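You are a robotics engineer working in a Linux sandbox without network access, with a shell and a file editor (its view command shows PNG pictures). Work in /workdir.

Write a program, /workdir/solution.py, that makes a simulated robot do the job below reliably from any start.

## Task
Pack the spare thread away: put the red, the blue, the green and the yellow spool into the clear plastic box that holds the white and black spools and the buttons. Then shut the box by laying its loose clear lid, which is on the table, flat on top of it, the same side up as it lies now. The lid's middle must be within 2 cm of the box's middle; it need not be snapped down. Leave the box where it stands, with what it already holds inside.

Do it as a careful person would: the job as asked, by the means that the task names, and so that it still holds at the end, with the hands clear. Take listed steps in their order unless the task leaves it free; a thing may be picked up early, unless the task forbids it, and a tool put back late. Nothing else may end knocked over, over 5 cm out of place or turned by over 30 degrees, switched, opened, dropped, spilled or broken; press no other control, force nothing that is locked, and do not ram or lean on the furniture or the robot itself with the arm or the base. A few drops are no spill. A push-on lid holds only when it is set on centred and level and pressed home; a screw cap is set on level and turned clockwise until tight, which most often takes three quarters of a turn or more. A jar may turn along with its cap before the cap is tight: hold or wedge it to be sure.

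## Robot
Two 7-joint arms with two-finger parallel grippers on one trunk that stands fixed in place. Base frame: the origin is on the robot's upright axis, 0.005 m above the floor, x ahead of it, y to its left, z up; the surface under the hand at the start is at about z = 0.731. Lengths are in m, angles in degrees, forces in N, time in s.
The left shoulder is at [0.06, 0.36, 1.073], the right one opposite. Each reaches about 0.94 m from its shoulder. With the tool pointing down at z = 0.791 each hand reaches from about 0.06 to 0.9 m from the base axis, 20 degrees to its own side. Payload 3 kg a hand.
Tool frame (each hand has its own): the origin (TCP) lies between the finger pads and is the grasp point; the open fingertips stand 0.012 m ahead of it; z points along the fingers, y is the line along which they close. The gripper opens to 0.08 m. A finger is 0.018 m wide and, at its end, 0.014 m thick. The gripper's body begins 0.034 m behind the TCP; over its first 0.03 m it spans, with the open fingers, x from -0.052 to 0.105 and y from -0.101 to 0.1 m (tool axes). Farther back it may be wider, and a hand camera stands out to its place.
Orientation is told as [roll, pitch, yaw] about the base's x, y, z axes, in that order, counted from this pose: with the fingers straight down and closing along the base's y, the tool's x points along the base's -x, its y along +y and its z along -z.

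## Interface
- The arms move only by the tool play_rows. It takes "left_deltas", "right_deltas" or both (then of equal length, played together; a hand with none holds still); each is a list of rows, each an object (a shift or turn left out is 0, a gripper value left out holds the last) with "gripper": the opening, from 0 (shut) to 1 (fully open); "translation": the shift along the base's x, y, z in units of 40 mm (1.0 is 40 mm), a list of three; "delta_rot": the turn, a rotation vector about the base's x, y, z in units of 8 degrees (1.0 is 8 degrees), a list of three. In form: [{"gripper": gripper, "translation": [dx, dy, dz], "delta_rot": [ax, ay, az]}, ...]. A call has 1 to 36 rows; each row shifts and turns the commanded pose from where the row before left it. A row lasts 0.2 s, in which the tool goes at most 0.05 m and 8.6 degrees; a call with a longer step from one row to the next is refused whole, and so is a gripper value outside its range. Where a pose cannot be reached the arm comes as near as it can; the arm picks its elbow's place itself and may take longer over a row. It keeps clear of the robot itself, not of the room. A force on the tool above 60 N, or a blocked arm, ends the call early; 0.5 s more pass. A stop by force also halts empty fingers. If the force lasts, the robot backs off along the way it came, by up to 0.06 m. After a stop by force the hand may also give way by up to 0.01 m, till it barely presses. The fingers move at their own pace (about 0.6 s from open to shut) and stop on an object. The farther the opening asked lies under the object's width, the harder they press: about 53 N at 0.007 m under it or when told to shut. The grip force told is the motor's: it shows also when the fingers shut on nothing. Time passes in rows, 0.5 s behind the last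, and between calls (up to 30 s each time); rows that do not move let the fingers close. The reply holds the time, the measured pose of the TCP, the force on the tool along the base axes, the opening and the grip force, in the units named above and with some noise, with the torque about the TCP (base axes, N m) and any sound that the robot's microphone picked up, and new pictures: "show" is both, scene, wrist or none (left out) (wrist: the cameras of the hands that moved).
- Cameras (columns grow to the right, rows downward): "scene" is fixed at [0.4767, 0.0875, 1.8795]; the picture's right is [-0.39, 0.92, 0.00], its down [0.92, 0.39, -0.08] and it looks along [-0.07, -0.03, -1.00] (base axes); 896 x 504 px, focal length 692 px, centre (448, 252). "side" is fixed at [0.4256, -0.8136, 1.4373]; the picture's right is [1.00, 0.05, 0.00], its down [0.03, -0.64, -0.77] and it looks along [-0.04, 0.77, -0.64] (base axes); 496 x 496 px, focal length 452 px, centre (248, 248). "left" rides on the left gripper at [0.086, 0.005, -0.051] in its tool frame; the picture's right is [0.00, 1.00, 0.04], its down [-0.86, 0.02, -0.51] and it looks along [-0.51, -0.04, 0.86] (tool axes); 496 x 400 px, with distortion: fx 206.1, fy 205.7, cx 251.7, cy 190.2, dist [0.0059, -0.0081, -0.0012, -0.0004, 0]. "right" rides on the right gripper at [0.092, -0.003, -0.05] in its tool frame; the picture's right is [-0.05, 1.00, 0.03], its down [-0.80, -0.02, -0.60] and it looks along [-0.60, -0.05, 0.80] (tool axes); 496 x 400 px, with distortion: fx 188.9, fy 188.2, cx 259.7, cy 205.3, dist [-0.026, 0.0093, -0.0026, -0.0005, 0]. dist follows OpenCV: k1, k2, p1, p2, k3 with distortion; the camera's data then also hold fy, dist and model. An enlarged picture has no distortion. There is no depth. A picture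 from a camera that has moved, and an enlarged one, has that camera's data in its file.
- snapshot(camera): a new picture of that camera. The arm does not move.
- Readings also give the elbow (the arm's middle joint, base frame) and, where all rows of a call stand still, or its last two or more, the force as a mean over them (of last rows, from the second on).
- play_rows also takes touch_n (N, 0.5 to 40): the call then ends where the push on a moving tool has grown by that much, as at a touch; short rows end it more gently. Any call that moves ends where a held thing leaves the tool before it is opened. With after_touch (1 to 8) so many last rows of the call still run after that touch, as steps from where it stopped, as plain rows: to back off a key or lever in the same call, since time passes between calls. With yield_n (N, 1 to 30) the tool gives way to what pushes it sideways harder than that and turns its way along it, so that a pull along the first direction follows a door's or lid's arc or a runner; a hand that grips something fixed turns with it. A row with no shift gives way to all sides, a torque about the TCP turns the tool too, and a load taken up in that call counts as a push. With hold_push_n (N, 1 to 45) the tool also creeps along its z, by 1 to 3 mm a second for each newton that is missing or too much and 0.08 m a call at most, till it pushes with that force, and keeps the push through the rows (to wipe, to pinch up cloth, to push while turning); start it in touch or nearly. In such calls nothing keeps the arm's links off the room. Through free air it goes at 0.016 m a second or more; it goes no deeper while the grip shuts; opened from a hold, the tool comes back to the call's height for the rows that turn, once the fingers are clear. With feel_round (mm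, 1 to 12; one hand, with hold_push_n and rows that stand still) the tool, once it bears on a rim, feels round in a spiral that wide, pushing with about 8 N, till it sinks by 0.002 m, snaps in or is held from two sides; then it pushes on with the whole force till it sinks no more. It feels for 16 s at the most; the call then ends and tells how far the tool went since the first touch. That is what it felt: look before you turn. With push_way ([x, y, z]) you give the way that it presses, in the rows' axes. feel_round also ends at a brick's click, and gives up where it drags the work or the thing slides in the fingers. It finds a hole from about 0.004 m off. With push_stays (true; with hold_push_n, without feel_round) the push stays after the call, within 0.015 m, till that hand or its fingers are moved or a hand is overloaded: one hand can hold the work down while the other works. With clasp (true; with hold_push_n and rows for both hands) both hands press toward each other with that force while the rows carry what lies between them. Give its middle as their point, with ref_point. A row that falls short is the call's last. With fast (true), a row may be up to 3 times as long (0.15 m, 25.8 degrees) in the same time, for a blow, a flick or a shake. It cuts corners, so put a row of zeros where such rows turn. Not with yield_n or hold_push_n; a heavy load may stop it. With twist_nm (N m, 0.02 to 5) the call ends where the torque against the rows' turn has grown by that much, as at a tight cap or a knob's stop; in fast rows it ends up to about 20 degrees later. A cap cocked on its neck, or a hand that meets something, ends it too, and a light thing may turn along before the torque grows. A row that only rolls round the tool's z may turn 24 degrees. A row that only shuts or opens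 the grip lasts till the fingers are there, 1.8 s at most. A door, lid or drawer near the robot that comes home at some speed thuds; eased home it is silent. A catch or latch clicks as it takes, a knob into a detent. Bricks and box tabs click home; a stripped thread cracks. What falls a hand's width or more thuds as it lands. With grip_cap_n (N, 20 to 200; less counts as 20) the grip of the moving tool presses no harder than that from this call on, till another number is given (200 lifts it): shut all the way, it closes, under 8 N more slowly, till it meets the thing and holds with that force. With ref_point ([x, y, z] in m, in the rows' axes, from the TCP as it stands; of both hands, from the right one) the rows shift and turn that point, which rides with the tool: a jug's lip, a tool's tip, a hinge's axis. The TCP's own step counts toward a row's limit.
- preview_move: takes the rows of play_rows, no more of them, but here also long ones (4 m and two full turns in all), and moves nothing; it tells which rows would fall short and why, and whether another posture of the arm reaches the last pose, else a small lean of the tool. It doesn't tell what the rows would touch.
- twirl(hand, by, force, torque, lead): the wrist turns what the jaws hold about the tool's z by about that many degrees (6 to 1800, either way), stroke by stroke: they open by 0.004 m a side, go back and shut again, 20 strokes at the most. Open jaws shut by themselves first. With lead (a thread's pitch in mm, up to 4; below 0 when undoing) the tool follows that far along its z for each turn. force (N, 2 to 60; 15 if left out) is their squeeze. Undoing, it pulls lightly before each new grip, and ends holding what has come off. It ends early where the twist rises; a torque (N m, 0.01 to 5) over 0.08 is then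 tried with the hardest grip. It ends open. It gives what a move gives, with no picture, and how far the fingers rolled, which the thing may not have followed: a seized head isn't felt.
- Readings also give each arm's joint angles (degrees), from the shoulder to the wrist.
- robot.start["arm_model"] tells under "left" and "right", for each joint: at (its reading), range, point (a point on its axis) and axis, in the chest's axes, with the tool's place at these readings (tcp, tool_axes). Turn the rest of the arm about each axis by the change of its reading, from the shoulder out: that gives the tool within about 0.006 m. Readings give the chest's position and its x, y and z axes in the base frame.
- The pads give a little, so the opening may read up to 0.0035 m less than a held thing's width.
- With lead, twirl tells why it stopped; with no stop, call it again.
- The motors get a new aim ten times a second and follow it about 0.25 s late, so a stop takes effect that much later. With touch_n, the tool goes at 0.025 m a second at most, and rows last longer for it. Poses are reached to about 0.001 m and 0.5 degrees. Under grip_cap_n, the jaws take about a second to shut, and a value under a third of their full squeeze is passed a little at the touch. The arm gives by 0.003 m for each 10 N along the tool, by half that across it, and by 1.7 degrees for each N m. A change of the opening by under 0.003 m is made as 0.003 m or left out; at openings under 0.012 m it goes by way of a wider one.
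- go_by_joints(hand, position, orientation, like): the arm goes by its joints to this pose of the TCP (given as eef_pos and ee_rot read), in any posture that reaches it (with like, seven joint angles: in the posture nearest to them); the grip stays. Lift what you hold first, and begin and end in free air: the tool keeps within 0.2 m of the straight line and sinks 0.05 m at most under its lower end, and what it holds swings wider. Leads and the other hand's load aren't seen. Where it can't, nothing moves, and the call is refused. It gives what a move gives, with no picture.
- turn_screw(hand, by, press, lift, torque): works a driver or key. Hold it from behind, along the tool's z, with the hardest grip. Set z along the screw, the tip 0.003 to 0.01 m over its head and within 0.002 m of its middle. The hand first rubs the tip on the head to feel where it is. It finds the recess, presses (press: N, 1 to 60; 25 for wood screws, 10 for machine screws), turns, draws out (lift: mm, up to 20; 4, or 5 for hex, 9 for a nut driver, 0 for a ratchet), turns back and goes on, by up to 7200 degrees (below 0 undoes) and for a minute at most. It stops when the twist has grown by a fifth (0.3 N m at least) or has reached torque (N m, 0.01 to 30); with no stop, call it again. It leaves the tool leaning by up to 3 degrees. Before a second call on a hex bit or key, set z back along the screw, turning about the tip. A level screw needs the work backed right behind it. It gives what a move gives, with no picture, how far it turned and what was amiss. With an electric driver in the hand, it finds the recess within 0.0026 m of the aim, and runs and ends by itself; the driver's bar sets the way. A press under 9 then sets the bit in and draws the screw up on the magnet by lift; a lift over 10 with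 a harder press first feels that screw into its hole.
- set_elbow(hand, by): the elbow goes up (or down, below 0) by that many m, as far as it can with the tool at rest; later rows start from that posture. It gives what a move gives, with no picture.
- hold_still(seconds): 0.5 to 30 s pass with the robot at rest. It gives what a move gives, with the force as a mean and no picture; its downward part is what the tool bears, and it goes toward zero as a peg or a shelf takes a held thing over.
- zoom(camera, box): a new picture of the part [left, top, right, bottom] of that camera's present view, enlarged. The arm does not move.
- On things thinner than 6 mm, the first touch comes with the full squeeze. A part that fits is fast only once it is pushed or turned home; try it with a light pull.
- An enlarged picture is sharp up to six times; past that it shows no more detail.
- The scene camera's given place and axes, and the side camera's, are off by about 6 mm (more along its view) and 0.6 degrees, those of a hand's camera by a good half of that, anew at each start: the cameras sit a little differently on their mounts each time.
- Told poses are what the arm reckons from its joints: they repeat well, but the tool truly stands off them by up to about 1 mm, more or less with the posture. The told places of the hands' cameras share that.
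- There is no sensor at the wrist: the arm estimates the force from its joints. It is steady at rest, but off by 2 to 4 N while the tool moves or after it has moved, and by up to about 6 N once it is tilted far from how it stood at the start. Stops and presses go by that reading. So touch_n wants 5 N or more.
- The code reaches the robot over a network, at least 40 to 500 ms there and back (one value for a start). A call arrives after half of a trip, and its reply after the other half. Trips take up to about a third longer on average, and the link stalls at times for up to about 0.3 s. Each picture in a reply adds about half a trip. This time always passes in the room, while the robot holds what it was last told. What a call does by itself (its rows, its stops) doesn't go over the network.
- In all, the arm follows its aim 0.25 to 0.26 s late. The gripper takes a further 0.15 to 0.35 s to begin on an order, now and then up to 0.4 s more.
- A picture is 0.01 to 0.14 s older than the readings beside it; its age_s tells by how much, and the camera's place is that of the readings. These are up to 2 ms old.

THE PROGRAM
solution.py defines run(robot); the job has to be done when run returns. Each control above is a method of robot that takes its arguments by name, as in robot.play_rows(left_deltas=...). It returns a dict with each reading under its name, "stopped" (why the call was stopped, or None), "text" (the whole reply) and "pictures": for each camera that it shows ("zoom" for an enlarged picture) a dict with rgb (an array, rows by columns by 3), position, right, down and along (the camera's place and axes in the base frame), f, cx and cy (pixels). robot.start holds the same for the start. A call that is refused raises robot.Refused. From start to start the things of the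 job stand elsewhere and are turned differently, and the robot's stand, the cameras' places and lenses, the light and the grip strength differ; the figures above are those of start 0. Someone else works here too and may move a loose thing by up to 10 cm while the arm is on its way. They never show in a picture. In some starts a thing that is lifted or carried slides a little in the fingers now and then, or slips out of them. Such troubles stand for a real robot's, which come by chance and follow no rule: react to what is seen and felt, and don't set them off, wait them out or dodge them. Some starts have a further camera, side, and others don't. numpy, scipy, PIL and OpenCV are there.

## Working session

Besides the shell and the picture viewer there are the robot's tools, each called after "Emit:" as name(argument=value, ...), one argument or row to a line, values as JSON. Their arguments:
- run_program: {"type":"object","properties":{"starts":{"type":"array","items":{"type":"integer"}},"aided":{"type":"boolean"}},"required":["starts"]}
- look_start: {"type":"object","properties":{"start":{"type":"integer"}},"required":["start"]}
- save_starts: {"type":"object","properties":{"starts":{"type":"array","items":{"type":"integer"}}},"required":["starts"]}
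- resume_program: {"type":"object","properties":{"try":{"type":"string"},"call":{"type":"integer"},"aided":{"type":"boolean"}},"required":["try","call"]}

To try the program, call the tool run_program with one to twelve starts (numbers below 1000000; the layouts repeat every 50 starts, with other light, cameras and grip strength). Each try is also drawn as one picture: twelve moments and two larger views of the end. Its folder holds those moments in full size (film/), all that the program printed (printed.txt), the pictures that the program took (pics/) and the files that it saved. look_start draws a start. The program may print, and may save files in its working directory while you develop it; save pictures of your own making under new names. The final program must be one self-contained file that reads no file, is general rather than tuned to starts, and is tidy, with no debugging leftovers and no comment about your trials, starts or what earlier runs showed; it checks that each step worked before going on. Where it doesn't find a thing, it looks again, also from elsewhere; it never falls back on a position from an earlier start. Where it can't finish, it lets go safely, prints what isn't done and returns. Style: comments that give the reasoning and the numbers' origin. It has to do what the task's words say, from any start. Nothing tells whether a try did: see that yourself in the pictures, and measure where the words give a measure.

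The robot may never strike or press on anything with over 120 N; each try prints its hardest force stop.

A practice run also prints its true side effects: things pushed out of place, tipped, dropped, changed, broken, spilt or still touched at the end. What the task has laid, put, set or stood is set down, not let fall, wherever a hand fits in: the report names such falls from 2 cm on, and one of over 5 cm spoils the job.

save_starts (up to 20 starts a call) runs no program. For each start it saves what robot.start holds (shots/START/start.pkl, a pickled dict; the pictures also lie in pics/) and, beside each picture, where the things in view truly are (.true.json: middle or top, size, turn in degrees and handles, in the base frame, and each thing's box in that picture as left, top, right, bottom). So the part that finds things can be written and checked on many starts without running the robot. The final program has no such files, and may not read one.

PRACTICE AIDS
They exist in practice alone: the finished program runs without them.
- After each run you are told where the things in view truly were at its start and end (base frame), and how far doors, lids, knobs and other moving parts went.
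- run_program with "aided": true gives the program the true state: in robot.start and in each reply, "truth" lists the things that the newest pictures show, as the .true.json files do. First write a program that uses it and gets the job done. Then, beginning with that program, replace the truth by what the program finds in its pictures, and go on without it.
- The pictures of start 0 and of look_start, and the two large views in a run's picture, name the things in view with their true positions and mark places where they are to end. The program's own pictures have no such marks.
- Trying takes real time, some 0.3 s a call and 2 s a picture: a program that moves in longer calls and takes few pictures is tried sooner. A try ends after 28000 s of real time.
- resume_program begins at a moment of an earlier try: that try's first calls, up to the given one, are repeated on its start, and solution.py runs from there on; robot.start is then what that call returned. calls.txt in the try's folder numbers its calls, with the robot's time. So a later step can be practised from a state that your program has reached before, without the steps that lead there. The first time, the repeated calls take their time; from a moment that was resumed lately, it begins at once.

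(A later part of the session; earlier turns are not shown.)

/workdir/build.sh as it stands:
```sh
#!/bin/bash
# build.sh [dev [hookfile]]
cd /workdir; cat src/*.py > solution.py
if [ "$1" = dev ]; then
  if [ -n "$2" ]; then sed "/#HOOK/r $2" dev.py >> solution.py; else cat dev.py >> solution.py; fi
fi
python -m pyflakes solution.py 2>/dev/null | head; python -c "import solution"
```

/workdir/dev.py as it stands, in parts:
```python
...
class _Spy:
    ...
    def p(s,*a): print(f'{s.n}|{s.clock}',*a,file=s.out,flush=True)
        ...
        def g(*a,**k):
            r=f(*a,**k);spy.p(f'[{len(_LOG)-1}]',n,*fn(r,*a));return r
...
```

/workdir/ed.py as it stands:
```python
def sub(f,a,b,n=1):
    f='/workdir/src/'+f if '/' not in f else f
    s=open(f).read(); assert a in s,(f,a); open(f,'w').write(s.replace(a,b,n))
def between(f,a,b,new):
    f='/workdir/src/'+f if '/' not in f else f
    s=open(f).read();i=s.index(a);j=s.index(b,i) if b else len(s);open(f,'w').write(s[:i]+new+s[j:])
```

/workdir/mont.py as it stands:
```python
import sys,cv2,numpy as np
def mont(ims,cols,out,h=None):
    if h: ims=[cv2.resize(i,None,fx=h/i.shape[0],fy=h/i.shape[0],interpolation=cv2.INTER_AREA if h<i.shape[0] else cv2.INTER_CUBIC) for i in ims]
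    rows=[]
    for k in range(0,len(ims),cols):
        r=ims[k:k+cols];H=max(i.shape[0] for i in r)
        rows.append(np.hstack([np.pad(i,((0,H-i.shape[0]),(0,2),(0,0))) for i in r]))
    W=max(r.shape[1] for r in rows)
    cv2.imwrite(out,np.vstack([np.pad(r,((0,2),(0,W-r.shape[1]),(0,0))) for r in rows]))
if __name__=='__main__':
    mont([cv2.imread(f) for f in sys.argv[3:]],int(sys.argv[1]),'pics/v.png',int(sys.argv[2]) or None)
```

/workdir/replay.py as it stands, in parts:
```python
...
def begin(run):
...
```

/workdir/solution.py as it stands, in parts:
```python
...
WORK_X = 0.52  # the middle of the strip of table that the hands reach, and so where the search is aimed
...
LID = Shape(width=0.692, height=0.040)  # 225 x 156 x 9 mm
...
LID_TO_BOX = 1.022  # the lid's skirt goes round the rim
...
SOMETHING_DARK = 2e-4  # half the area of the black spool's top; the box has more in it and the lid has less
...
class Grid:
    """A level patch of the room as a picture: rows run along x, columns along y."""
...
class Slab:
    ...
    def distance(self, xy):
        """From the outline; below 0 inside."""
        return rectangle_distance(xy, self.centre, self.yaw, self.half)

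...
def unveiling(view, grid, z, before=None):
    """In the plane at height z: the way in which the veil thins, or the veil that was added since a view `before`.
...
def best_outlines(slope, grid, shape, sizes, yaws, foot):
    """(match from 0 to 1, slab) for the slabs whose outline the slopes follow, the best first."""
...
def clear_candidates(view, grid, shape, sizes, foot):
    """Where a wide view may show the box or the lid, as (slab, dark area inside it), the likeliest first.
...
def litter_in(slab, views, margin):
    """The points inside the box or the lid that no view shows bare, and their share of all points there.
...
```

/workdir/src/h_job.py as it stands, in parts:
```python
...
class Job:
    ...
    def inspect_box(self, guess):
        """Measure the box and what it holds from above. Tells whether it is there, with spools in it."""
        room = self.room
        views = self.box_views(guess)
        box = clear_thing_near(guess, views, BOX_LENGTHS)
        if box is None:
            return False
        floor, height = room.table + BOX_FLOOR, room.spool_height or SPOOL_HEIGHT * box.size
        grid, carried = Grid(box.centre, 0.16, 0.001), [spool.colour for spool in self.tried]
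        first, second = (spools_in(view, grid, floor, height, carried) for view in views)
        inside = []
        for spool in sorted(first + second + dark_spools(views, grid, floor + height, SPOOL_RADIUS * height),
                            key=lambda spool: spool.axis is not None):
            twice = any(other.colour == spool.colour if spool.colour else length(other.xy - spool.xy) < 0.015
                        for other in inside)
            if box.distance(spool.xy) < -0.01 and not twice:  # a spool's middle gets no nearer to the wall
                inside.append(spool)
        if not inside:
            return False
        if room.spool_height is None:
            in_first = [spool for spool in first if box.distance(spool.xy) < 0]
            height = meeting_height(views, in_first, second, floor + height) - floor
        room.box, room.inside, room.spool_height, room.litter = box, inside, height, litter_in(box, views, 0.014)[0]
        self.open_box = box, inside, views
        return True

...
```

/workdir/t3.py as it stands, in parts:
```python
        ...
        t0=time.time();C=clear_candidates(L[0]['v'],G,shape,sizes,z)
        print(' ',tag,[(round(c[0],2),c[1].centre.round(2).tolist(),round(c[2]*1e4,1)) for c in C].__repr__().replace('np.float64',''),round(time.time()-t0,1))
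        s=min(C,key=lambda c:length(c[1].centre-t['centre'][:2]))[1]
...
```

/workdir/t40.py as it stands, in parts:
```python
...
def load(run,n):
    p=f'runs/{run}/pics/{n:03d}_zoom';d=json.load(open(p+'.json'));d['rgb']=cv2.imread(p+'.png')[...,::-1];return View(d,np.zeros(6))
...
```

```bash
cd /workdir && python - <<'E'
from ed import sub
sub('src/h_job.py','''        if not inside:
            return False
''','''        litter, share = litter_in(box, views, 0.014)
        # A full tray may have the same outline. In the box a spool hides 7 % of the floor, all else under a quarter.
        if not inside or share > 0.25 + 0.07 * len(inside):
            return False
''')
sub('src/h_job.py','box, inside, height, litter_in(box, views, 0.014)[0]','box, inside, height, litter')
E
./build.sh && awk 'length>120' solution.py; cat > t57.py <<'E'
# margins of the lid search: rank in the wide view, close match, litter share
from replay import *
from multiprocessing import Pool
import io,contextlib
def f(run):
    with contextlib.redirect_stdout(io.StringIO()): r,j,v=begin(run)
    room=j.room;size=LID_TO_BOX*room.box.size
    nums=[int(f.split('/')[-1].split('_')[0]) for f in r.files]
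    D=[json.load(open(f[:-3]+'json')) for f in r.files]
    i=[i for i in range(r.i,len(nums)-2) if D[i]['position'][2]>1.5 and D[i+1]['position'][1]<-.2 and D[i+1]['position'][2]<1.5][0]
    found=clear_candidates(v(nums[i],'scene'),Grid((WORK_X,0),(0.34,0.75),0.003),LID,[size],room.table)
    found.sort(key=lambda c:c[1]>SOMETHING_DARK)
    F=[(s,d) for s,d in found if room.box.distance(s.centre)>0.005];g=F[0][0]
    views=[v(nums[i+1],'right'),v(nums[i+2],'right')]
    grid = Grid(g.centre, 0.16, 0.0015)
    slope = np.mean([unveiling(view, grid, g.top) for view in views], 0)
    m,s=next(best_outlines(slope, grid, LID, size+0.003*np.arange(-2,3), g.yaw + np.arange(-9, 10, 1.5), g.foot))
    return run,round(float(m),2),round(float(litter_in(s,views,.035)[1]),2),[(s.centre.round(2).tolist(),round(d*1e4,1)) for s,d in F[:2]]
if __name__=='__main__':
    runs=[p.split('/')[1] for n in ('045','047','051') for p in sorted(glob.glob(f'runs/{n}_*'))]
    for r in Pool(2).map(f,runs): print(*r)
E
python t57.py | sed 's/np.float64//g'
```

```text
045_start2003 0.98 0.0 [([0.34, -0.35], (0.0)), ([0.44, -0.13], (0.0))]
045_start2006 0.99 0.0 [([0.34, -0.33], (0.0)), ([0.48, 0.1], (12.3))]
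045_start2012 0.98 0.0 [([0.4, -0.39], (0.0)), ([0.63, 0.39], (7.6))]
045_start2017 0.97 0.0 [([0.48, -0.28], (0.0)), ([0.67, 0.44], (1.0))]
045_start2018 0.98 0.0 [([0.59, -0.44], (0.0)), ([0.67, 0.3], (0.0))]
045_start2019 0.98 0.0 [([0.4, -0.29], (0.0)), ([0.53, 0.25], (1.0))]
045_start2021 0.98 0.0 [([0.42, -0.39], (0.0)), ([0.69, 0.09], (4.8))]
045_start2025 0.97 0.0 [([0.47, -0.25], (0.0)), ([0.71, 0.17], (1.1))]
045_start2031 0.98 0.0 [([0.47, -0.44], (0.0)), ([0.69, -0.11], (7.1))]
045_start2032 0.97 0.0 [([0.56, -0.47], (0.0)), ([0.66, -0.45], (0.0))]
045_start2043 0.97 0.0 [([0.5, -0.45], (0.0)), ([0.59, -0.26], (0.0))]
045_start2044 0.98 0.0 [([0.65, -0.41], (0.0)), ([0.71, -0.24], (0.0))]
047_start3001 0.98 0.0 [([0.42, -0.4], (0.0)), ([0.76, 0.38], (0.0))]
047_start3007 0.98 0.0 [([0.35, -0.47], (0.0)), ([0.75, 0.3], (0.0))]
047_start3008 0.98 0.0 [([0.38, -0.36], (0.0)), ([0.6, -0.05], (7.6))]
047_start3011 0.98 0.0 [([0.5, -0.36], (0.0)), ([0.68, 0.33], (11.3))]
047_start3018 0.97 0.0 [([0.59, -0.44], (0.0)), ([0.44, -0.45], (18.0))]
047_start3020 0.98 0.0 [([0.44, -0.31], (0.0)), ([0.73, 0.4], (0.0))]
047_start3021 0.98 0.0 [([0.42, -0.39], (0.0)), ([0.5, -0.21], (0.0))]
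047_start3023 0.99 0.0 [([0.36, -0.37], (0.0)), ([0.71, 0.41], (1.3))]
047_start3032 0.97 0.0 [([0.56, -0.46], (0.0)), ([0.38, -0.12], (1.5))]
047_start3041 0.98 0.0 [([0.45, -0.3], (0.0)), ([0.31, -0.6], (0.0))]
047_start3043 0.96 0.0 [([0.5, -0.45], (0.0)), ([0.84, 0.3], (0.0))]
047_start3044 0.97 0.0 [([0.65, -0.41], (0.0)), ([0.8, 0.33], (8.0))]
051_start3021 0.98 0.0 [([0.42, -0.39], (0.0)), ([0.5, -0.21], (0.0))]
051_start4000 0.98 0.0 [([0.4, -0.36], (0.0)), ([0.47, -0.64], (0.0))]
051_start4002 0.97 0.0 [([0.35, -0.38], (0.0)), ([0.73, 0.4], (0.0))]
051_start4004 0.99 0.0 [([0.36, -0.38], (0.0)), ([0.66, 0.33], (0.0))]
051_start4009 0.99 0.0 [([0.42, -0.39], (0.0)), ([0.71, -0.07], (4.2))]
051_start4014 0.98 0.0 [([0.39, -0.4], (0.0)), ([0.65, 0.37], (0.0))]
051_start4015 0.98 0.0 [([0.43, -0.33], (0.0)), ([0.83, 0.39], (2.0))]
051_start4024 0.98 0.0 [([0.46, -0.28], (0.0)), ([0.33, -0.54], (0.0))]
051_start4035 0.95 0.0 [([0.47, -0.34], (0.0)), ([0.5, -0.63], (0.0))]
051_start4037 0.98 0.0 [([0.44, -0.31], (0.0)), ([0.71, 0.02], (0.6))]
051_start4039 0.98 0.0 [([0.45, -0.23], (0.0)), ([0.85, 0.54], (2.0))]
051_start4044 0.98 0.0 [([0.65, -0.41], (0.0)), ([0.81, 0.32], (4.6))]
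```

```bash
cd /workdir && cmp <(cat src/*.py) solution.py && rm -rf src_bak10 && cp -r src src_bak10
```

```text
(no output)
```

Emit:
run_program(
  starts=[5005,5010,5013,5016,5022,5026,5027,5028,5029,5030,5006,5003],
)

```text
start 5005: the program ran to its end; ended at 396 s after 222 calls; force stops 0; side effects: none; picture: runs/052_start5005/film.png
truly, at the start (base frame, m): thread spool middle [0.493, 0.501, 0.758], turned 79.0 degrees; clear sewing box middle [0.479, 0.117, 0.77], turned -107.0 degrees; thread spool middle [0.542, 0.391, 0.758], turned 56.0 degrees; thread spool middle [0.384, 0.476, 0.758], turned 49.0 degrees; thread spool middle [0.34, 0.483, 0.758], turned 92.0 degrees; sewing box lid middle [0.433, -0.265, 0.738], turned -85.0 degrees; thread spool middle [0.498, 0.112, 0.761], turned -107.0 degrees; thread spool middle [0.459, 0.164, 0.761], turned -107.0 degrees; coat button middle [0.48, 0.072, 0.739], turned -107.0 degrees; coat button middle [0.471, 0.042, 0.739], turned -107.0 degrees; coat button middle [0.439, 0.085, 0.739], turned -107.0 degrees; coat button middle [0.43, 0.055, 0.739], turned -107.0 degrees; cross-head screwdriver middle [0.647, 0.135, 0.739], turned 12.0 degrees; cleaning brush middle [0.676, 0.093, 0.742], turned 24.0 degrees; star screwdriver middle [0.681, 0.187, 0.739], turned 6.0 degrees; flat screwdriver middle [0.679, 0.214, 0.739], turned 9.0 degrees
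truly, at the end (base frame, m): thread spool middle [0.506, 0.152, 0.762], turned 40.0 degrees; clear sewing box middle [0.479, 0.117, 0.77], turned -107.0 degrees; thread spool middle [0.45, 0.119, 0.762], turned 46.0 degrees; thread spool middle [0.504, 0.186, 0.762], turned -42.0 degrees; thread spool middle [0.533, 0.151, 0.762], turned 92.0 degrees; sewing box lid middle [0.479, 0.117, 0.806], turned -107.0 degrees
truly, parts that move: sim card drawer slides from 0 (shut) to 96 (open) mm: 0 at the start, 0 to 0 on the way, 0 at the end; multimeter dial turns from 0 (shut) to 100 (open) degrees: 0 at the start, 0 to 0 on the way, 0 at the end; soldering station switch turns from 0 (shut) to 16 (open) degrees: -0 at the start, -0 to -0 on the way, -0 at the end; kitchen scale tare button slides from 0 (shut) to 2 (open) mm: -0 at the start, -0 to -0 on the way, -0 at the end

start 5010: the program ran to its end; ended at 438 s after 223 calls; force stops 0; side effects: none; picture: runs/052_start5010/film.png
truly, at the start (base frame, m): thread spool middle [0.56, 0.409, 0.846], turned -16.0 degrees; clear sewing box middle [0.476, 0.04, 0.858], turned -121.0 degrees; thread spool middle [0.53, 0.281, 0.846], turned 136.0 degrees; thread spool middle [0.396, 0.25, 0.846], turned 34.0 degrees; thread spool middle [0.601, 0.37, 0.846], turned 109.0 degrees; sewing box lid middle [0.363, -0.437, 0.823], turned -96.0 degrees; thread spool middle [0.495, 0.029, 0.851], turned -121.0 degrees; coat button middle [0.447, -0.039, 0.824], turned -121.0 degrees; coat button middle [0.465, -0.009, 0.824], turned -121.0 degrees; thread spool middle [0.466, 0.096, 0.851], turned -121.0 degrees; coat button middle [0.406, -0.014, 0.824], turned -121.0 degrees;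 coat button middle [0.424, 0.016, 0.824], turned -121.0 degrees; scrap tray middle [0.751, 0.298, 0.834], turned -121.0 degrees; cross-head screwdriver middle [0.724, -0.043, 0.824], turned -1.0 degrees; star screwdriver middle [0.717, -0.002, 0.824], turned -5.0 degrees; scrap circuit board middle [0.752, 0.299, 0.824], turned -121.0 degrees
truly, at the end (base frame, m): thread spool middle [0.521, 0.105, 0.851], turned -107.0 degrees; clear sewing box middle [0.477, 0.04, 0.858], turned -121.0 degrees; thread spool middle [0.488, -0.031, 0.851], turned 167.0 degrees; thread spool middle [0.445, 0.046, 0.851], turned 46.0 degrees; thread spool middle [0.516, 0.067, 0.851], turned 70.0 degrees; sewing box lid middle [0.475, 0.041, 0.901], turned -121.0 degrees; pen middle [0.139, 1.001, 1.026], turned -6.0 degrees; repair ticket middle [-0.009, 1.018, 1.021], turned -6.0 degrees
truly, parts that move: kitchen scale tare button slides from 0 (shut) to 2 (open) mm: -0 at the start, -0 to -0 on the way, -0 at the end; multimeter dial turns from 0 (shut) to 100 (open) degrees: 0 at the start, 0 to 0 on the way, 0 at the end

start 5013: the program ran to its end; ended at 414 s after 220 calls; force stops 0; side effects: none; picture: runs/052_start5013/film.png
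truly, at the start (base frame, m): thread spool middle [0.387, 0.162, 0.755], turned -50.0 degrees; clear sewing box middle [0.51, 0.213, 0.768], turned 86.0 degrees; thread spool middle [0.399, 0.508, 0.755], turned 63.0 degrees; thread spool middle [0.379, 0.311, 0.755], turned 104.0 degrees; thread spool middle [0.477, 0.505, 0.755], turned -155.0 degrees; sewing box lid middle [0.427, -0.301, 0.736], turned -85.0 degrees; thread spool middle [0.541, 0.172, 0.759], turned 86.0 degrees; thread spool middle [0.49, 0.214, 0.759], turned 86.0 degrees; coat button middle [0.498, 0.258, 0.737], turned 86.0 degrees; coat button middle [0.542, 0.255, 0.737], turned 86.0 degrees; cross-head screwdriver middle [0.674, 0.115, 0.737], turned 19.0 degrees; cleaning brush middle [0.673, 0.061, 0.74], turned 22.0 degrees; coat button middle [0.5, 0.29, 0.737], turned 86.0 degrees; coat button middle [0.544, 0.287, 0.737], turned 86.0 degrees; star screwdriver middle [0.685, 0.158, 0.737], turned 6.0 degrees; flat screwdriver middle [0.692, 0.187, 0.737], turned 5.0 degrees
truly, at the end (base frame, m): thread spool middle [0.467, 0.259, 0.759], turned -61.0 degrees; clear sewing box middle [0.509, 0.214, 0.768], turned 86.0 degrees; thread spool middle [0.552, 0.229, 0.759], turned 72.0 degrees; thread spool middle [0.499, 0.143, 0.759], turned 7.0 degrees; thread spool middle [0.466, 0.169, 0.759], turned -124.0 degrees; sewing box lid middle [0.509, 0.214, 0.806], turned -94.0 degrees
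truly, parts that move: multimeter dial turns from 0 (shut) to 100 (open) degrees: 0 at the start, 0 to 0 on the way, 0 at the end; soldering station switch turns from 0 (shut) to 16 (open) degrees: -0 at the start, -0 to -0 on the way, -0 at the end; kitchen scale tare button slides from 0 (shut) to 2 (open) mm: -0 at the start, -0 to -0 on the way, -0 at the end

start 5016: the program ran to its end; ended at 394 s after 222 calls; force stops 0; side effects: none; picture: runs/052_start5016/film.png
truly, at the start (base frame, m): thread spool middle [0.433, 0.125, 0.717], turned 12.0 degrees; clear sewing box middle [0.545, 0.117, 0.728], turned -96.0 degrees; thread spool middle [0.643, 0.396, 0.717], turned 179.0 degrees; thread spool middle [0.461, 0.362, 0.717], turned -15.0 degrees; thread spool middle [0.472, 0.464, 0.717], turned -152.0 degrees; sewing box lid middle [0.399, -0.332, 0.698], turned -96.0 degrees; coat button middle [0.51, 0.048, 0.699], turned -96.0 degrees; coat button middle [0.552, 0.044, 0.699], turned -96.0 degrees; coat button middle [0.513, 0.079, 0.699], turned -96.0 degrees; coat button middle [0.555, 0.075, 0.699], turned -96.0 degrees; cleaning brush middle [0.682, -0.031, 0.702], turned 0.0 degrees; thread spool middle [0.563, 0.116, 0.721], turned -96.0 degrees; thread spool middle [0.516, 0.157, 0.721], turned -96.0 degrees; small steel dish middle [0.717, -0.106, 0.707], turned -81.0 degrees; cross-head screwdriver middle [0.708, 0.015, 0.699], turned -12.0 degrees; black test lead plug middle [0.667, -0.288, 0.728], turned -96.0 degrees
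truly, at the end (base frame, m): thread spool middle [0.578, 0.069, 0.721], turned 3.0 degrees; clear sewing box middle [0.543, 0.117, 0.728], turned -96.0 degrees; thread spool middle [0.561, 0.151, 0.721], turned 159.0 degrees; thread spool middle [0.556, 0.184, 0.721], turned -76.0 degrees; thread spool middle [0.52, 0.11, 0.721], turned -161.0 degrees; sewing box lid middle [0.543, 0.117, 0.764], turned -95.0 degrees
truly, parts that move: multimeter dial turns from 0 (shut) to 100 (open) degrees: 0 at the start, 0 to 0 on the way, 0 at the end; soldering station switch turns from 0 (shut) to 16 (open) degrees: -0 at the start, -0 to -0 on the way, -0 at the end; kitchen scale tare button slides from 0 (shut) to 2 (open) mm: -0 at the start, -0 to -0 on the way, -0 at the end

start 5022: the program ran to its end; ended at 473 s after 222 calls; force stops 0; side effects: none; picture: runs/052_start5022/film.png
truly, at the start (base frame, m): thread spool middle [0.416, 0.158, 0.728], turned -58.0 degrees; clear sewing box middle [0.528, 0.14, 0.74], turned 81.0 degrees; thread spool middle [0.452, 0.358, 0.728], turned 173.0 degrees; thread spool middle [0.423, 0.455, 0.728], turned 180.0 degrees; thread spool middle [0.525, 0.313, 0.728], turned -131.0 degrees; sewing box lid middle [0.404, -0.351, 0.709], turned -94.0 degrees; lid middle [0.863, -0.066, 0.816], turned -53.0 degrees; cleaning brush middle [0.704, -0.019, 0.713], turned -3.0 degrees; cross-head screwdriver middle [0.741, 0.018, 0.71], turned -4.0 degrees; star screwdriver middle [0.715, 0.048, 0.71], turned -3.0 degrees; flat screwdriver middle [0.717, 0.074, 0.71], turned 0.0 degrees; small steel dish middle [0.739, -0.116, 0.719], turned -94.0 degrees; thread spool middle [0.554, 0.097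, 0.732], turned 81.0 degrees; isopropyl alcohol bottle middle [0.863, -0.066, 0.763], turned -53.0 degrees; loudspeaker middle [0.798, -0.073, 0.707], turned -71.0 degrees; plastic pry tool middle [0.746, 0.13, 0.708], turned 3.0 degrees
truly, at the end (base frame, m): thread spool middle [0.493, 0.188, 0.732], turned -39.0 degrees; clear sewing box middle [0.528, 0.14, 0.74], turned 81.0 degrees; thread spool middle [0.544, 0.156, 0.732], turned -137.0 degrees; thread spool middle [0.515, 0.072, 0.732], turned 99.0 degrees; thread spool middle [0.507, 0.106, 0.732], turned -101.0 degrees; sewing box lid middle [0.527, 0.142, 0.78], turned -99.0 degrees; pen middle [0.132, 0.882, 0.888], turned 40.0 degrees; repair ticket middle [-0.002, 0.946, 0.883], turned 16.0 degrees
truly, parts that move: multimeter dial turns from 0 (shut) to 100 (open) degrees: 0 at the start, 0 to 0 on the way, 0 at the end

start 5026: the program ran to its end; ended at 420 s after 226 calls; force stops 0; side effects: none; picture: runs/052_start5026/film.png
truly, at the start (base frame, m): thread spool middle [0.571, 0.144, 0.824], turned 127.0 degrees; clear sewing box middle [0.519, -0.011, 0.838], turned 154.0 degrees; thread spool middle [0.427, 0.165, 0.824], turned -95.0 degrees; thread spool middle [0.5, 0.267, 0.824], turned -75.0 degrees; thread spool middle [0.488, 0.371, 0.824], turned 118.0 degrees; sewing box lid middle [0.419, -0.437, 0.803], turned -95.0 degrees; thread spool middle [0.51, -0.03, 0.828], turned 154.0 degrees; thread spool middle [0.573, 0.004, 0.828], turned 154.0 degrees; black test lead plug middle [0.724, -0.382, 0.838], turned -95.0 degrees; coat button middle [0.47, -0.004, 0.804], turned 154.0 degrees; red test lead plug middle [0.721, -0.416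, 0.838], turned -95.0 degrees; cleaning brush middle [0.792, -0.095, 0.807], turned -10.0 degrees; black test lead middle [0.794, -0.284, 0.804]; coat button middle [0.439, 0.011, 0.804], turned 154.0 degrees; coat button middle [0.491, 0.038, 0.804], turned 154.0 degrees; cross-head screwdriver middle [0.788, -0.04, 0.804], turned -6.0 degrees
truly, at the end (base frame, m): thread spool middle [0.538, -0.076, 0.828], turned 119.0 degrees; clear sewing box middle [0.519, -0.01, 0.838], turned 154.0 degrees; thread spool middle [0.511, 0.013, 0.828], turned -107.0 degrees; thread spool middle [0.449, -0.028, 0.828], turned -137.0 degrees; thread spool middle [0.571, -0.049, 0.828], turned 107.0 degrees; sewing box lid middle [0.519, -0.009, 0.878], turned -26.0 degrees
truly, parts that move: multimeter dial turns from 0 (shut) to 100 (open) degrees: 0 at the start, 0 to 0 on the way, 0 at the end

start 5027: the program ran to its end; ended at 462 s after 224 calls; force stops 0; side effects: none; picture: runs/052_start5027/film.png
truly, at the start (base frame, m): thread spool middle [0.606, 0.316, 0.733], turned -176.0 degrees; clear sewing box middle [0.554, 0.025, 0.744], turned 99.0 degrees; thread spool middle [0.475, 0.214, 0.733], turned -129.0 degrees; thread spool middle [0.428, 0.262, 0.733], turned -39.0 degrees; thread spool middle [0.568, 0.533, 0.733], turned -56.0 degrees; sewing box lid middle [0.462, -0.26, 0.713], turned -87.0 degrees; thread spool middle [0.536, 0.022, 0.737], turned 99.0 degrees; thread spool middle [0.592, -0.007, 0.737], turned 99.0 degrees; coat button middle [0.534, 0.064, 0.714], turned 99.0 degrees; coat button middle [0.575, 0.07, 0.714], turned 99.0 degrees; coat button middle [0.529, 0.094, 0.714], turned 99.0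 degrees; coat button middle [0.57, 0.101, 0.714], turned 99.0 degrees; black test lead plug middle [0.723, -0.176, 0.744], turned -87.0 degrees; red test lead plug middle [0.724, -0.206, 0.744], turned -87.0 degrees; small steel dish middle [0.728, 0.015, 0.722], turned -70.0 degrees; cleaning brush middle [0.733, 0.084, 0.717], turned 3.0 degrees
truly, at the end (base frame, m): thread spool middle [0.591, 0.048, 0.737], turned -116.0 degrees; clear sewing box middle [0.555, 0.024, 0.744], turned 99.0 degrees; thread spool middle [0.547, -0.007, 0.737], turned -109.0 degrees; thread spool middle [0.561, -0.039, 0.737], turned -68.0 degrees; thread spool middle [0.561, 0.048, 0.737], turned -145.0 degrees; sewing box lid middle [0.555, 0.025, 0.779], turned -81.0 degrees
truly, parts that move: multimeter dial turns from 0 (shut) to 100 (open) degrees: 0 at the start, 0 to 0 on the way, 0 at the end; kitchen scale tare button slides from 0 (shut) to 2 (open) mm: -0 at the start, -0 to -0 on the way, -0 at the end

start 5028: the program ran to its end; ended at 494 s after 224 calls; force stops 0; side effects: none; picture: runs/052_start5028/film.png
truly, at the start (base frame, m): thread spool middle [0.363, 0.404, 0.737], turned -86.0 degrees; clear sewing box middle [0.451, 0.023, 0.747], turned -22.0 degrees; thread spool middle [0.378, 0.177, 0.737], turned 89.0 degrees; thread spool middle [0.458, 0.298, 0.737], turned 160.0 degrees; thread spool middle [0.539, 0.228, 0.737], turned 93.0 degrees; sewing box lid middle [0.368, -0.351, 0.717], turned -92.0 degrees; thread spool middle [0.458, 0.04, 0.74], turned -22.0 degrees; thread spool middle [0.404, 0.007, 0.74], turned -22.0 degrees; coat button middle [0.479, -0.019, 0.718], turned -22.0 degrees;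 coat button middle [0.507, -0.031, 0.718], turned -22.0 degrees; coat button middle [0.495, 0.02, 0.718], turned -22.0 degrees; coat button middle [0.523, 0.008, 0.718], turned -22.0 degrees; cross-head screwdriver middle [0.656, 0.021, 0.718], turned -8.0 degrees; cleaning brush middle [0.669, -0.034, 0.72], turned -2.0 degrees; star screwdriver middle [0.665, 0.053, 0.718], turned -1.0 degrees; small steel dish middle [0.679, -0.104, 0.726], turned -80.0 degrees
truly, at the end (base frame, m): thread spool middle [0.393, 0.055, 0.74], turned -86.0 degrees; clear sewing box middle [0.451, 0.022, 0.747], turned -22.0 degrees; thread spool middle [0.508, -0.009, 0.742], turned 118.0 degrees; thread spool middle [0.463, 0.007, 0.74], turned 150.0 degrees; thread spool middle [0.454, -0.02, 0.74], turned 34.0 degrees; sewing box lid middle [0.452, 0.022, 0.783], turned -23.0 degrees
truly, parts that move: kitchen scale tare button slides from 0 (shut) to 2 (open) mm: -0 at the start, -0 to -0 on the way, -0 at the end; multimeter dial turns from 0 (shut) to 100 (open) degrees: 0 at the start, 0 to 0 on the way, 0 at the end

start 5029: the program ran to its end; ended at 419 s after 227 calls; force stops 0; side effects: none; picture: runs/052_start5029/film.png
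truly, at the start (base frame, m): thread spool middle [0.442, 0.353, 0.817], turned -94.0 degrees; clear sewing box middle [0.459, 0.118, 0.832], turned 178.0 degrees; thread spool middle [0.377, 0.329, 0.817], turned 147.0 degrees; thread spool middle [0.407, 0.265, 0.817], turned 170.0 degrees; thread spool middle [0.564, 0.262, 0.817], turned -41.0 degrees; sewing box lid middle [0.362, -0.416, 0.797], turned -94.0 degrees; lid middle [0.843, -0.183, 0.916], turned -98.0 degrees; small steel dish middle [0.709, -0.146, 0.808], turned -111.0 degrees; cleaning brush middle [0.744, -0.057, 0.801], turned 4.0 degrees; cross-head screwdriver middle [0.69, -0.002, 0.798], turned -4.0 degrees; star screwdriver middle [0.728, 0.025, 0.798], turned -5.0 degrees; isopropyl alcohol bottle middle [0.843, -0.183, 0.857], turned -98.0 degrees; flat screwdriver middle [0.711, 0.056, 0.798], turned 0.0 degrees; loudspeaker middle [0.842, -0.103, 0.795], turned -71.0 degrees; plastic pry tool middle [0.754, 0.097, 0.795], turned -3.0 degrees; black test lead middle [0.743, -0.27, 0.798]
truly, at the end (base frame, m): thread spool middle [0.405, 0.075, 0.821], turned -144.0 degrees; clear sewing box middle [0.459, 0.118, 0.832], turned 178.0 degrees; thread spool middle [0.536, 0.106, 0.821], turned -153.0 degrees; thread spool middle [0.445, 0.134, 0.821], turned 171.0 degrees; thread spool middle [0.51, 0.072, 0.821], turned -41.0 degrees; sewing box lid middle [0.459, 0.117, 0.874], turned -3.0 degrees
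truly, parts that move: kitchen scale tare button slides from 0 (shut) to 2 (open) mm: -0 at the start, -0 to -0 on the way, -0 at the end; multimeter dial turns from 0 (shut) to 100 (open) degrees: 0 at the start, 0 to 0 on the way, 0 at the end

start 5030: the program ran to its end; ended at 412 s after 219 calls; force stops 0; side effects: none; picture: runs/052_start5030/film.png
truly, at the start (base frame, m): thread spool middle [0.466, 0.361, 0.822], turned 73.0 degrees; clear sewing box middle [0.438, 0.116, 0.836], turned -98.0 degrees; thread spool middle [0.538, 0.471, 0.822], turned -23.0 degrees; thread spool middle [0.486, 0.515, 0.822], turned -127.0 degrees; thread spool middle [0.343, 0.41, 0.822], turned -149.0 degrees; sewing box lid middle [0.351, -0.384, 0.802], turned -92.0 degrees; thread spool middle [0.408, 0.162, 0.826], turned -98.0 degrees; coat button middle [0.395, 0.039, 0.803], turned -98.0 degrees; thread spool middle [0.459, 0.112, 0.826], turned -98.0 degrees; coat button middle [0.4, 0.073, 0.803], turned -98.0 degrees; coat button middle [0.441, 0.032, 0.803], turned -98.0 degrees; coat button middle [0.447, 0.066, 0.803], turned -98.0 degrees
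truly, at the end (base frame, m): thread spool middle [0.392, 0.107, 0.826], turned 101.0 degrees; clear sewing box middle [0.438, 0.114, 0.836], turned -98.0 degrees; thread spool middle [0.495, 0.163, 0.826], turned -3.0 degrees; thread spool middle [0.475, 0.055, 0.826], turned -118.0 degrees; thread spool middle [0.461, 0.169, 0.826], turned 113.0 degrees; sewing box lid middle [0.438, 0.115, 0.877], turned -99.0 degrees
truly, parts that move: kitchen scale tare button slides from 0 (shut) to 2 (open) mm: -0 at the start, -0 to -0 on the way, -0 at the end; sim card drawer slides from 0 (shut) to 105 (open) mm: 0 at the start, 0 to 0 on the way, 0 at the end; multimeter dial turns from 0 (shut) to 100 (open) degrees: 0 at the start, 0 to 0 on the way, 0 at the end

start 5006: the program ran to its end; ended at 560 s after 259 calls; force stops 0; side effects: none; picture: runs/052_start5006/film.png
truly, at the start (base frame, m): thread spool middle [0.445, 0.387, 0.814], turned 133.0 degrees; clear sewing box middle [0.408, -0.016, 0.827], turned -122.0 degrees; thread spool middle [0.39, 0.492, 0.814], turned -162.0 degrees; thread spool middle [0.374, 0.257, 0.814], turned 41.0 degrees; thread spool middle [0.528, 0.24, 0.814], turned -7.0 degrees; sewing box lid middle [0.34, -0.333, 0.793], turned -94.0 degrees; lid middle [0.852, -0.031, 0.91], turned -39.0 degrees; small steel dish middle [0.684, -0.079, 0.803], turned -83.0 degrees; cross-head screwdriver middle [0.643, 0.072, 0.794], turned -8.0 degrees; cleaning brush middle [0.739, 0.025, 0.797], turned 7.0 degrees; star screwdriver middle [0.679, 0.108, 0.794], turned -3.0 degrees; thread spool middle [0.426, -0.026, 0.818], turned -122.0 degrees; flat screwdriver middle [0.681, 0.137, 0.794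], turned 0.0 degrees; isopropyl alcohol bottle middle [0.852, -0.031, 0.852], turned -39.0 degrees; thread spool middle [0.4, 0.038, 0.818], turned -122.0 degrees; black test lead middle [0.71, -0.183, 0.794]
truly, at the end (base frame, m): thread spool middle [0.395, -0.002, 0.818], turned 102.0 degrees; clear sewing box middle [0.408, -0.016, 0.827], turned -122.0 degrees; thread spool middle [0.454, 0.04, 0.818], turned 88.0 degrees; thread spool middle [0.421, -0.084, 0.818], turned 73.0 degrees; thread spool middle [0.472, 0.007, 0.818], turned 3.0 degrees; sewing box lid middle [0.408, -0.017, 0.867], turned -122.0 degrees
truly, parts that move: kitchen scale tare button slides from 0 (shut) to 2 (open) mm: -0 at the start, -0 to -0 on the way, -0 at the end; multimeter dial turns from 0 (shut) to 100 (open) degrees: 0 at the start, 0 to 0 on the way, 0 at the end; soldering station switch turns from 0 (shut) to 16 (open) degrees: -0 at the start, -0 to -0 on the way, -0 at the end

start 5003: the program ran to its end; ended at 493 s after 242 calls; force stops 0; side effects: none; picture: runs/052_start5003/film.png
truly, at the start (base frame, m): thread spool middle [0.333, 0.326, 0.851], turned -84.0 degrees; clear sewing box middle [0.415, 0.029, 0.863], turned -9.0 degrees; thread spool middle [0.424, 0.441, 0.851], turned 151.0 degrees; thread spool middle [0.355, 0.413, 0.851], turned -48.0 degrees; thread spool middle [0.544, 0.237, 0.851], turned 26.0 degrees; sewing box lid middle [0.333, -0.352, 0.827], turned -94.0 degrees; thread spool middle [0.367, -0.001, 0.855], turned -9.0 degrees; thread spool middle [0.419, 0.05, 0.855], turned -9.0 degrees; coat button middle [0.458, -0.011, 0.828], turned -9.0 degrees; coat button middle [0.466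, 0.037, 0.828], turned -9.0 degrees; coat button middle [0.493, -0.016, 0.828], turned -9.0 degrees; coat button middle [0.501, 0.031, 0.828], turned -9.0 degrees; scrap circuit board middle [0.665, 0.394, 0.828], turned -85.0 degrees; scrap tray middle [0.66, 0.453, 0.838], turned -85.0 degrees; scrap circuit board middle [0.66, 0.454, 0.828], turned -85.0 degrees; scrap circuit board middle [0.654, 0.514, 0.828], turned -85.0 degrees
truly, at the end (base frame, m): thread spool middle [0.344, 0.05, 0.855], turned -45.0 degrees; clear sewing box middle [0.416, 0.029, 0.863], turned -9.0 degrees; thread spool middle [0.474, 0.068, 0.855], turned 82.0 degrees; thread spool middle [0.431, 0.011, 0.855], turned -69.0 degrees; thread spool middle [0.368, 0.085, 0.855], turned -14.0 degrees; sewing box lid middle [0.415, 0.029, 0.908], turned -10.0 degrees
truly, parts that move: kitchen scale tare button slides from 0 (shut) to 2 (open) mm: -0 at the start, -0 to -0 on the way, -0 at the end; multimeter dial turns from 0 (shut) to 100 (open) degrees: 0 at the start, 0 to 0 on the way, 0 at the end
```

```bash
cd /workdir && python mont.py 3 420 $(for s in 5028 5003 5022; do ls runs/052_start$s/pics/*_zoom.png | tail -1; done)
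```

```text
(no output)
```

View /workdir/pics/v.png

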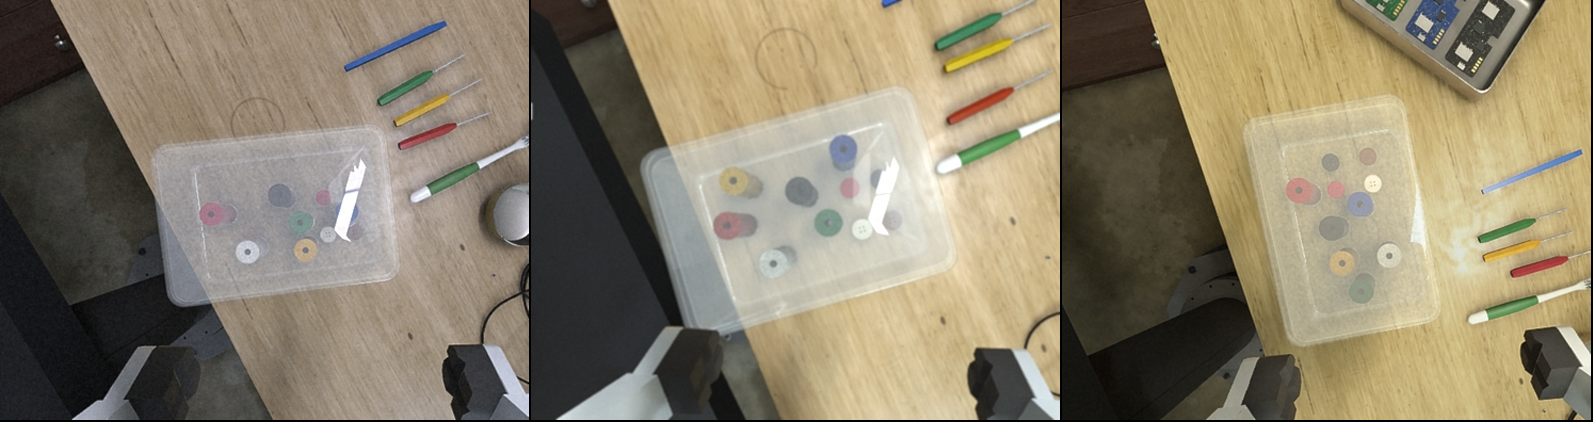

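```bash
cd /workdir && cmp <(cat src/*.py) solution.py && cmp solution.py runs/052_start5003/solution.py && awk 'length>120' solution.py; grep -n -i "truth\|open(\|pickle\|debug" solution.py
```

```text
(no output)
```

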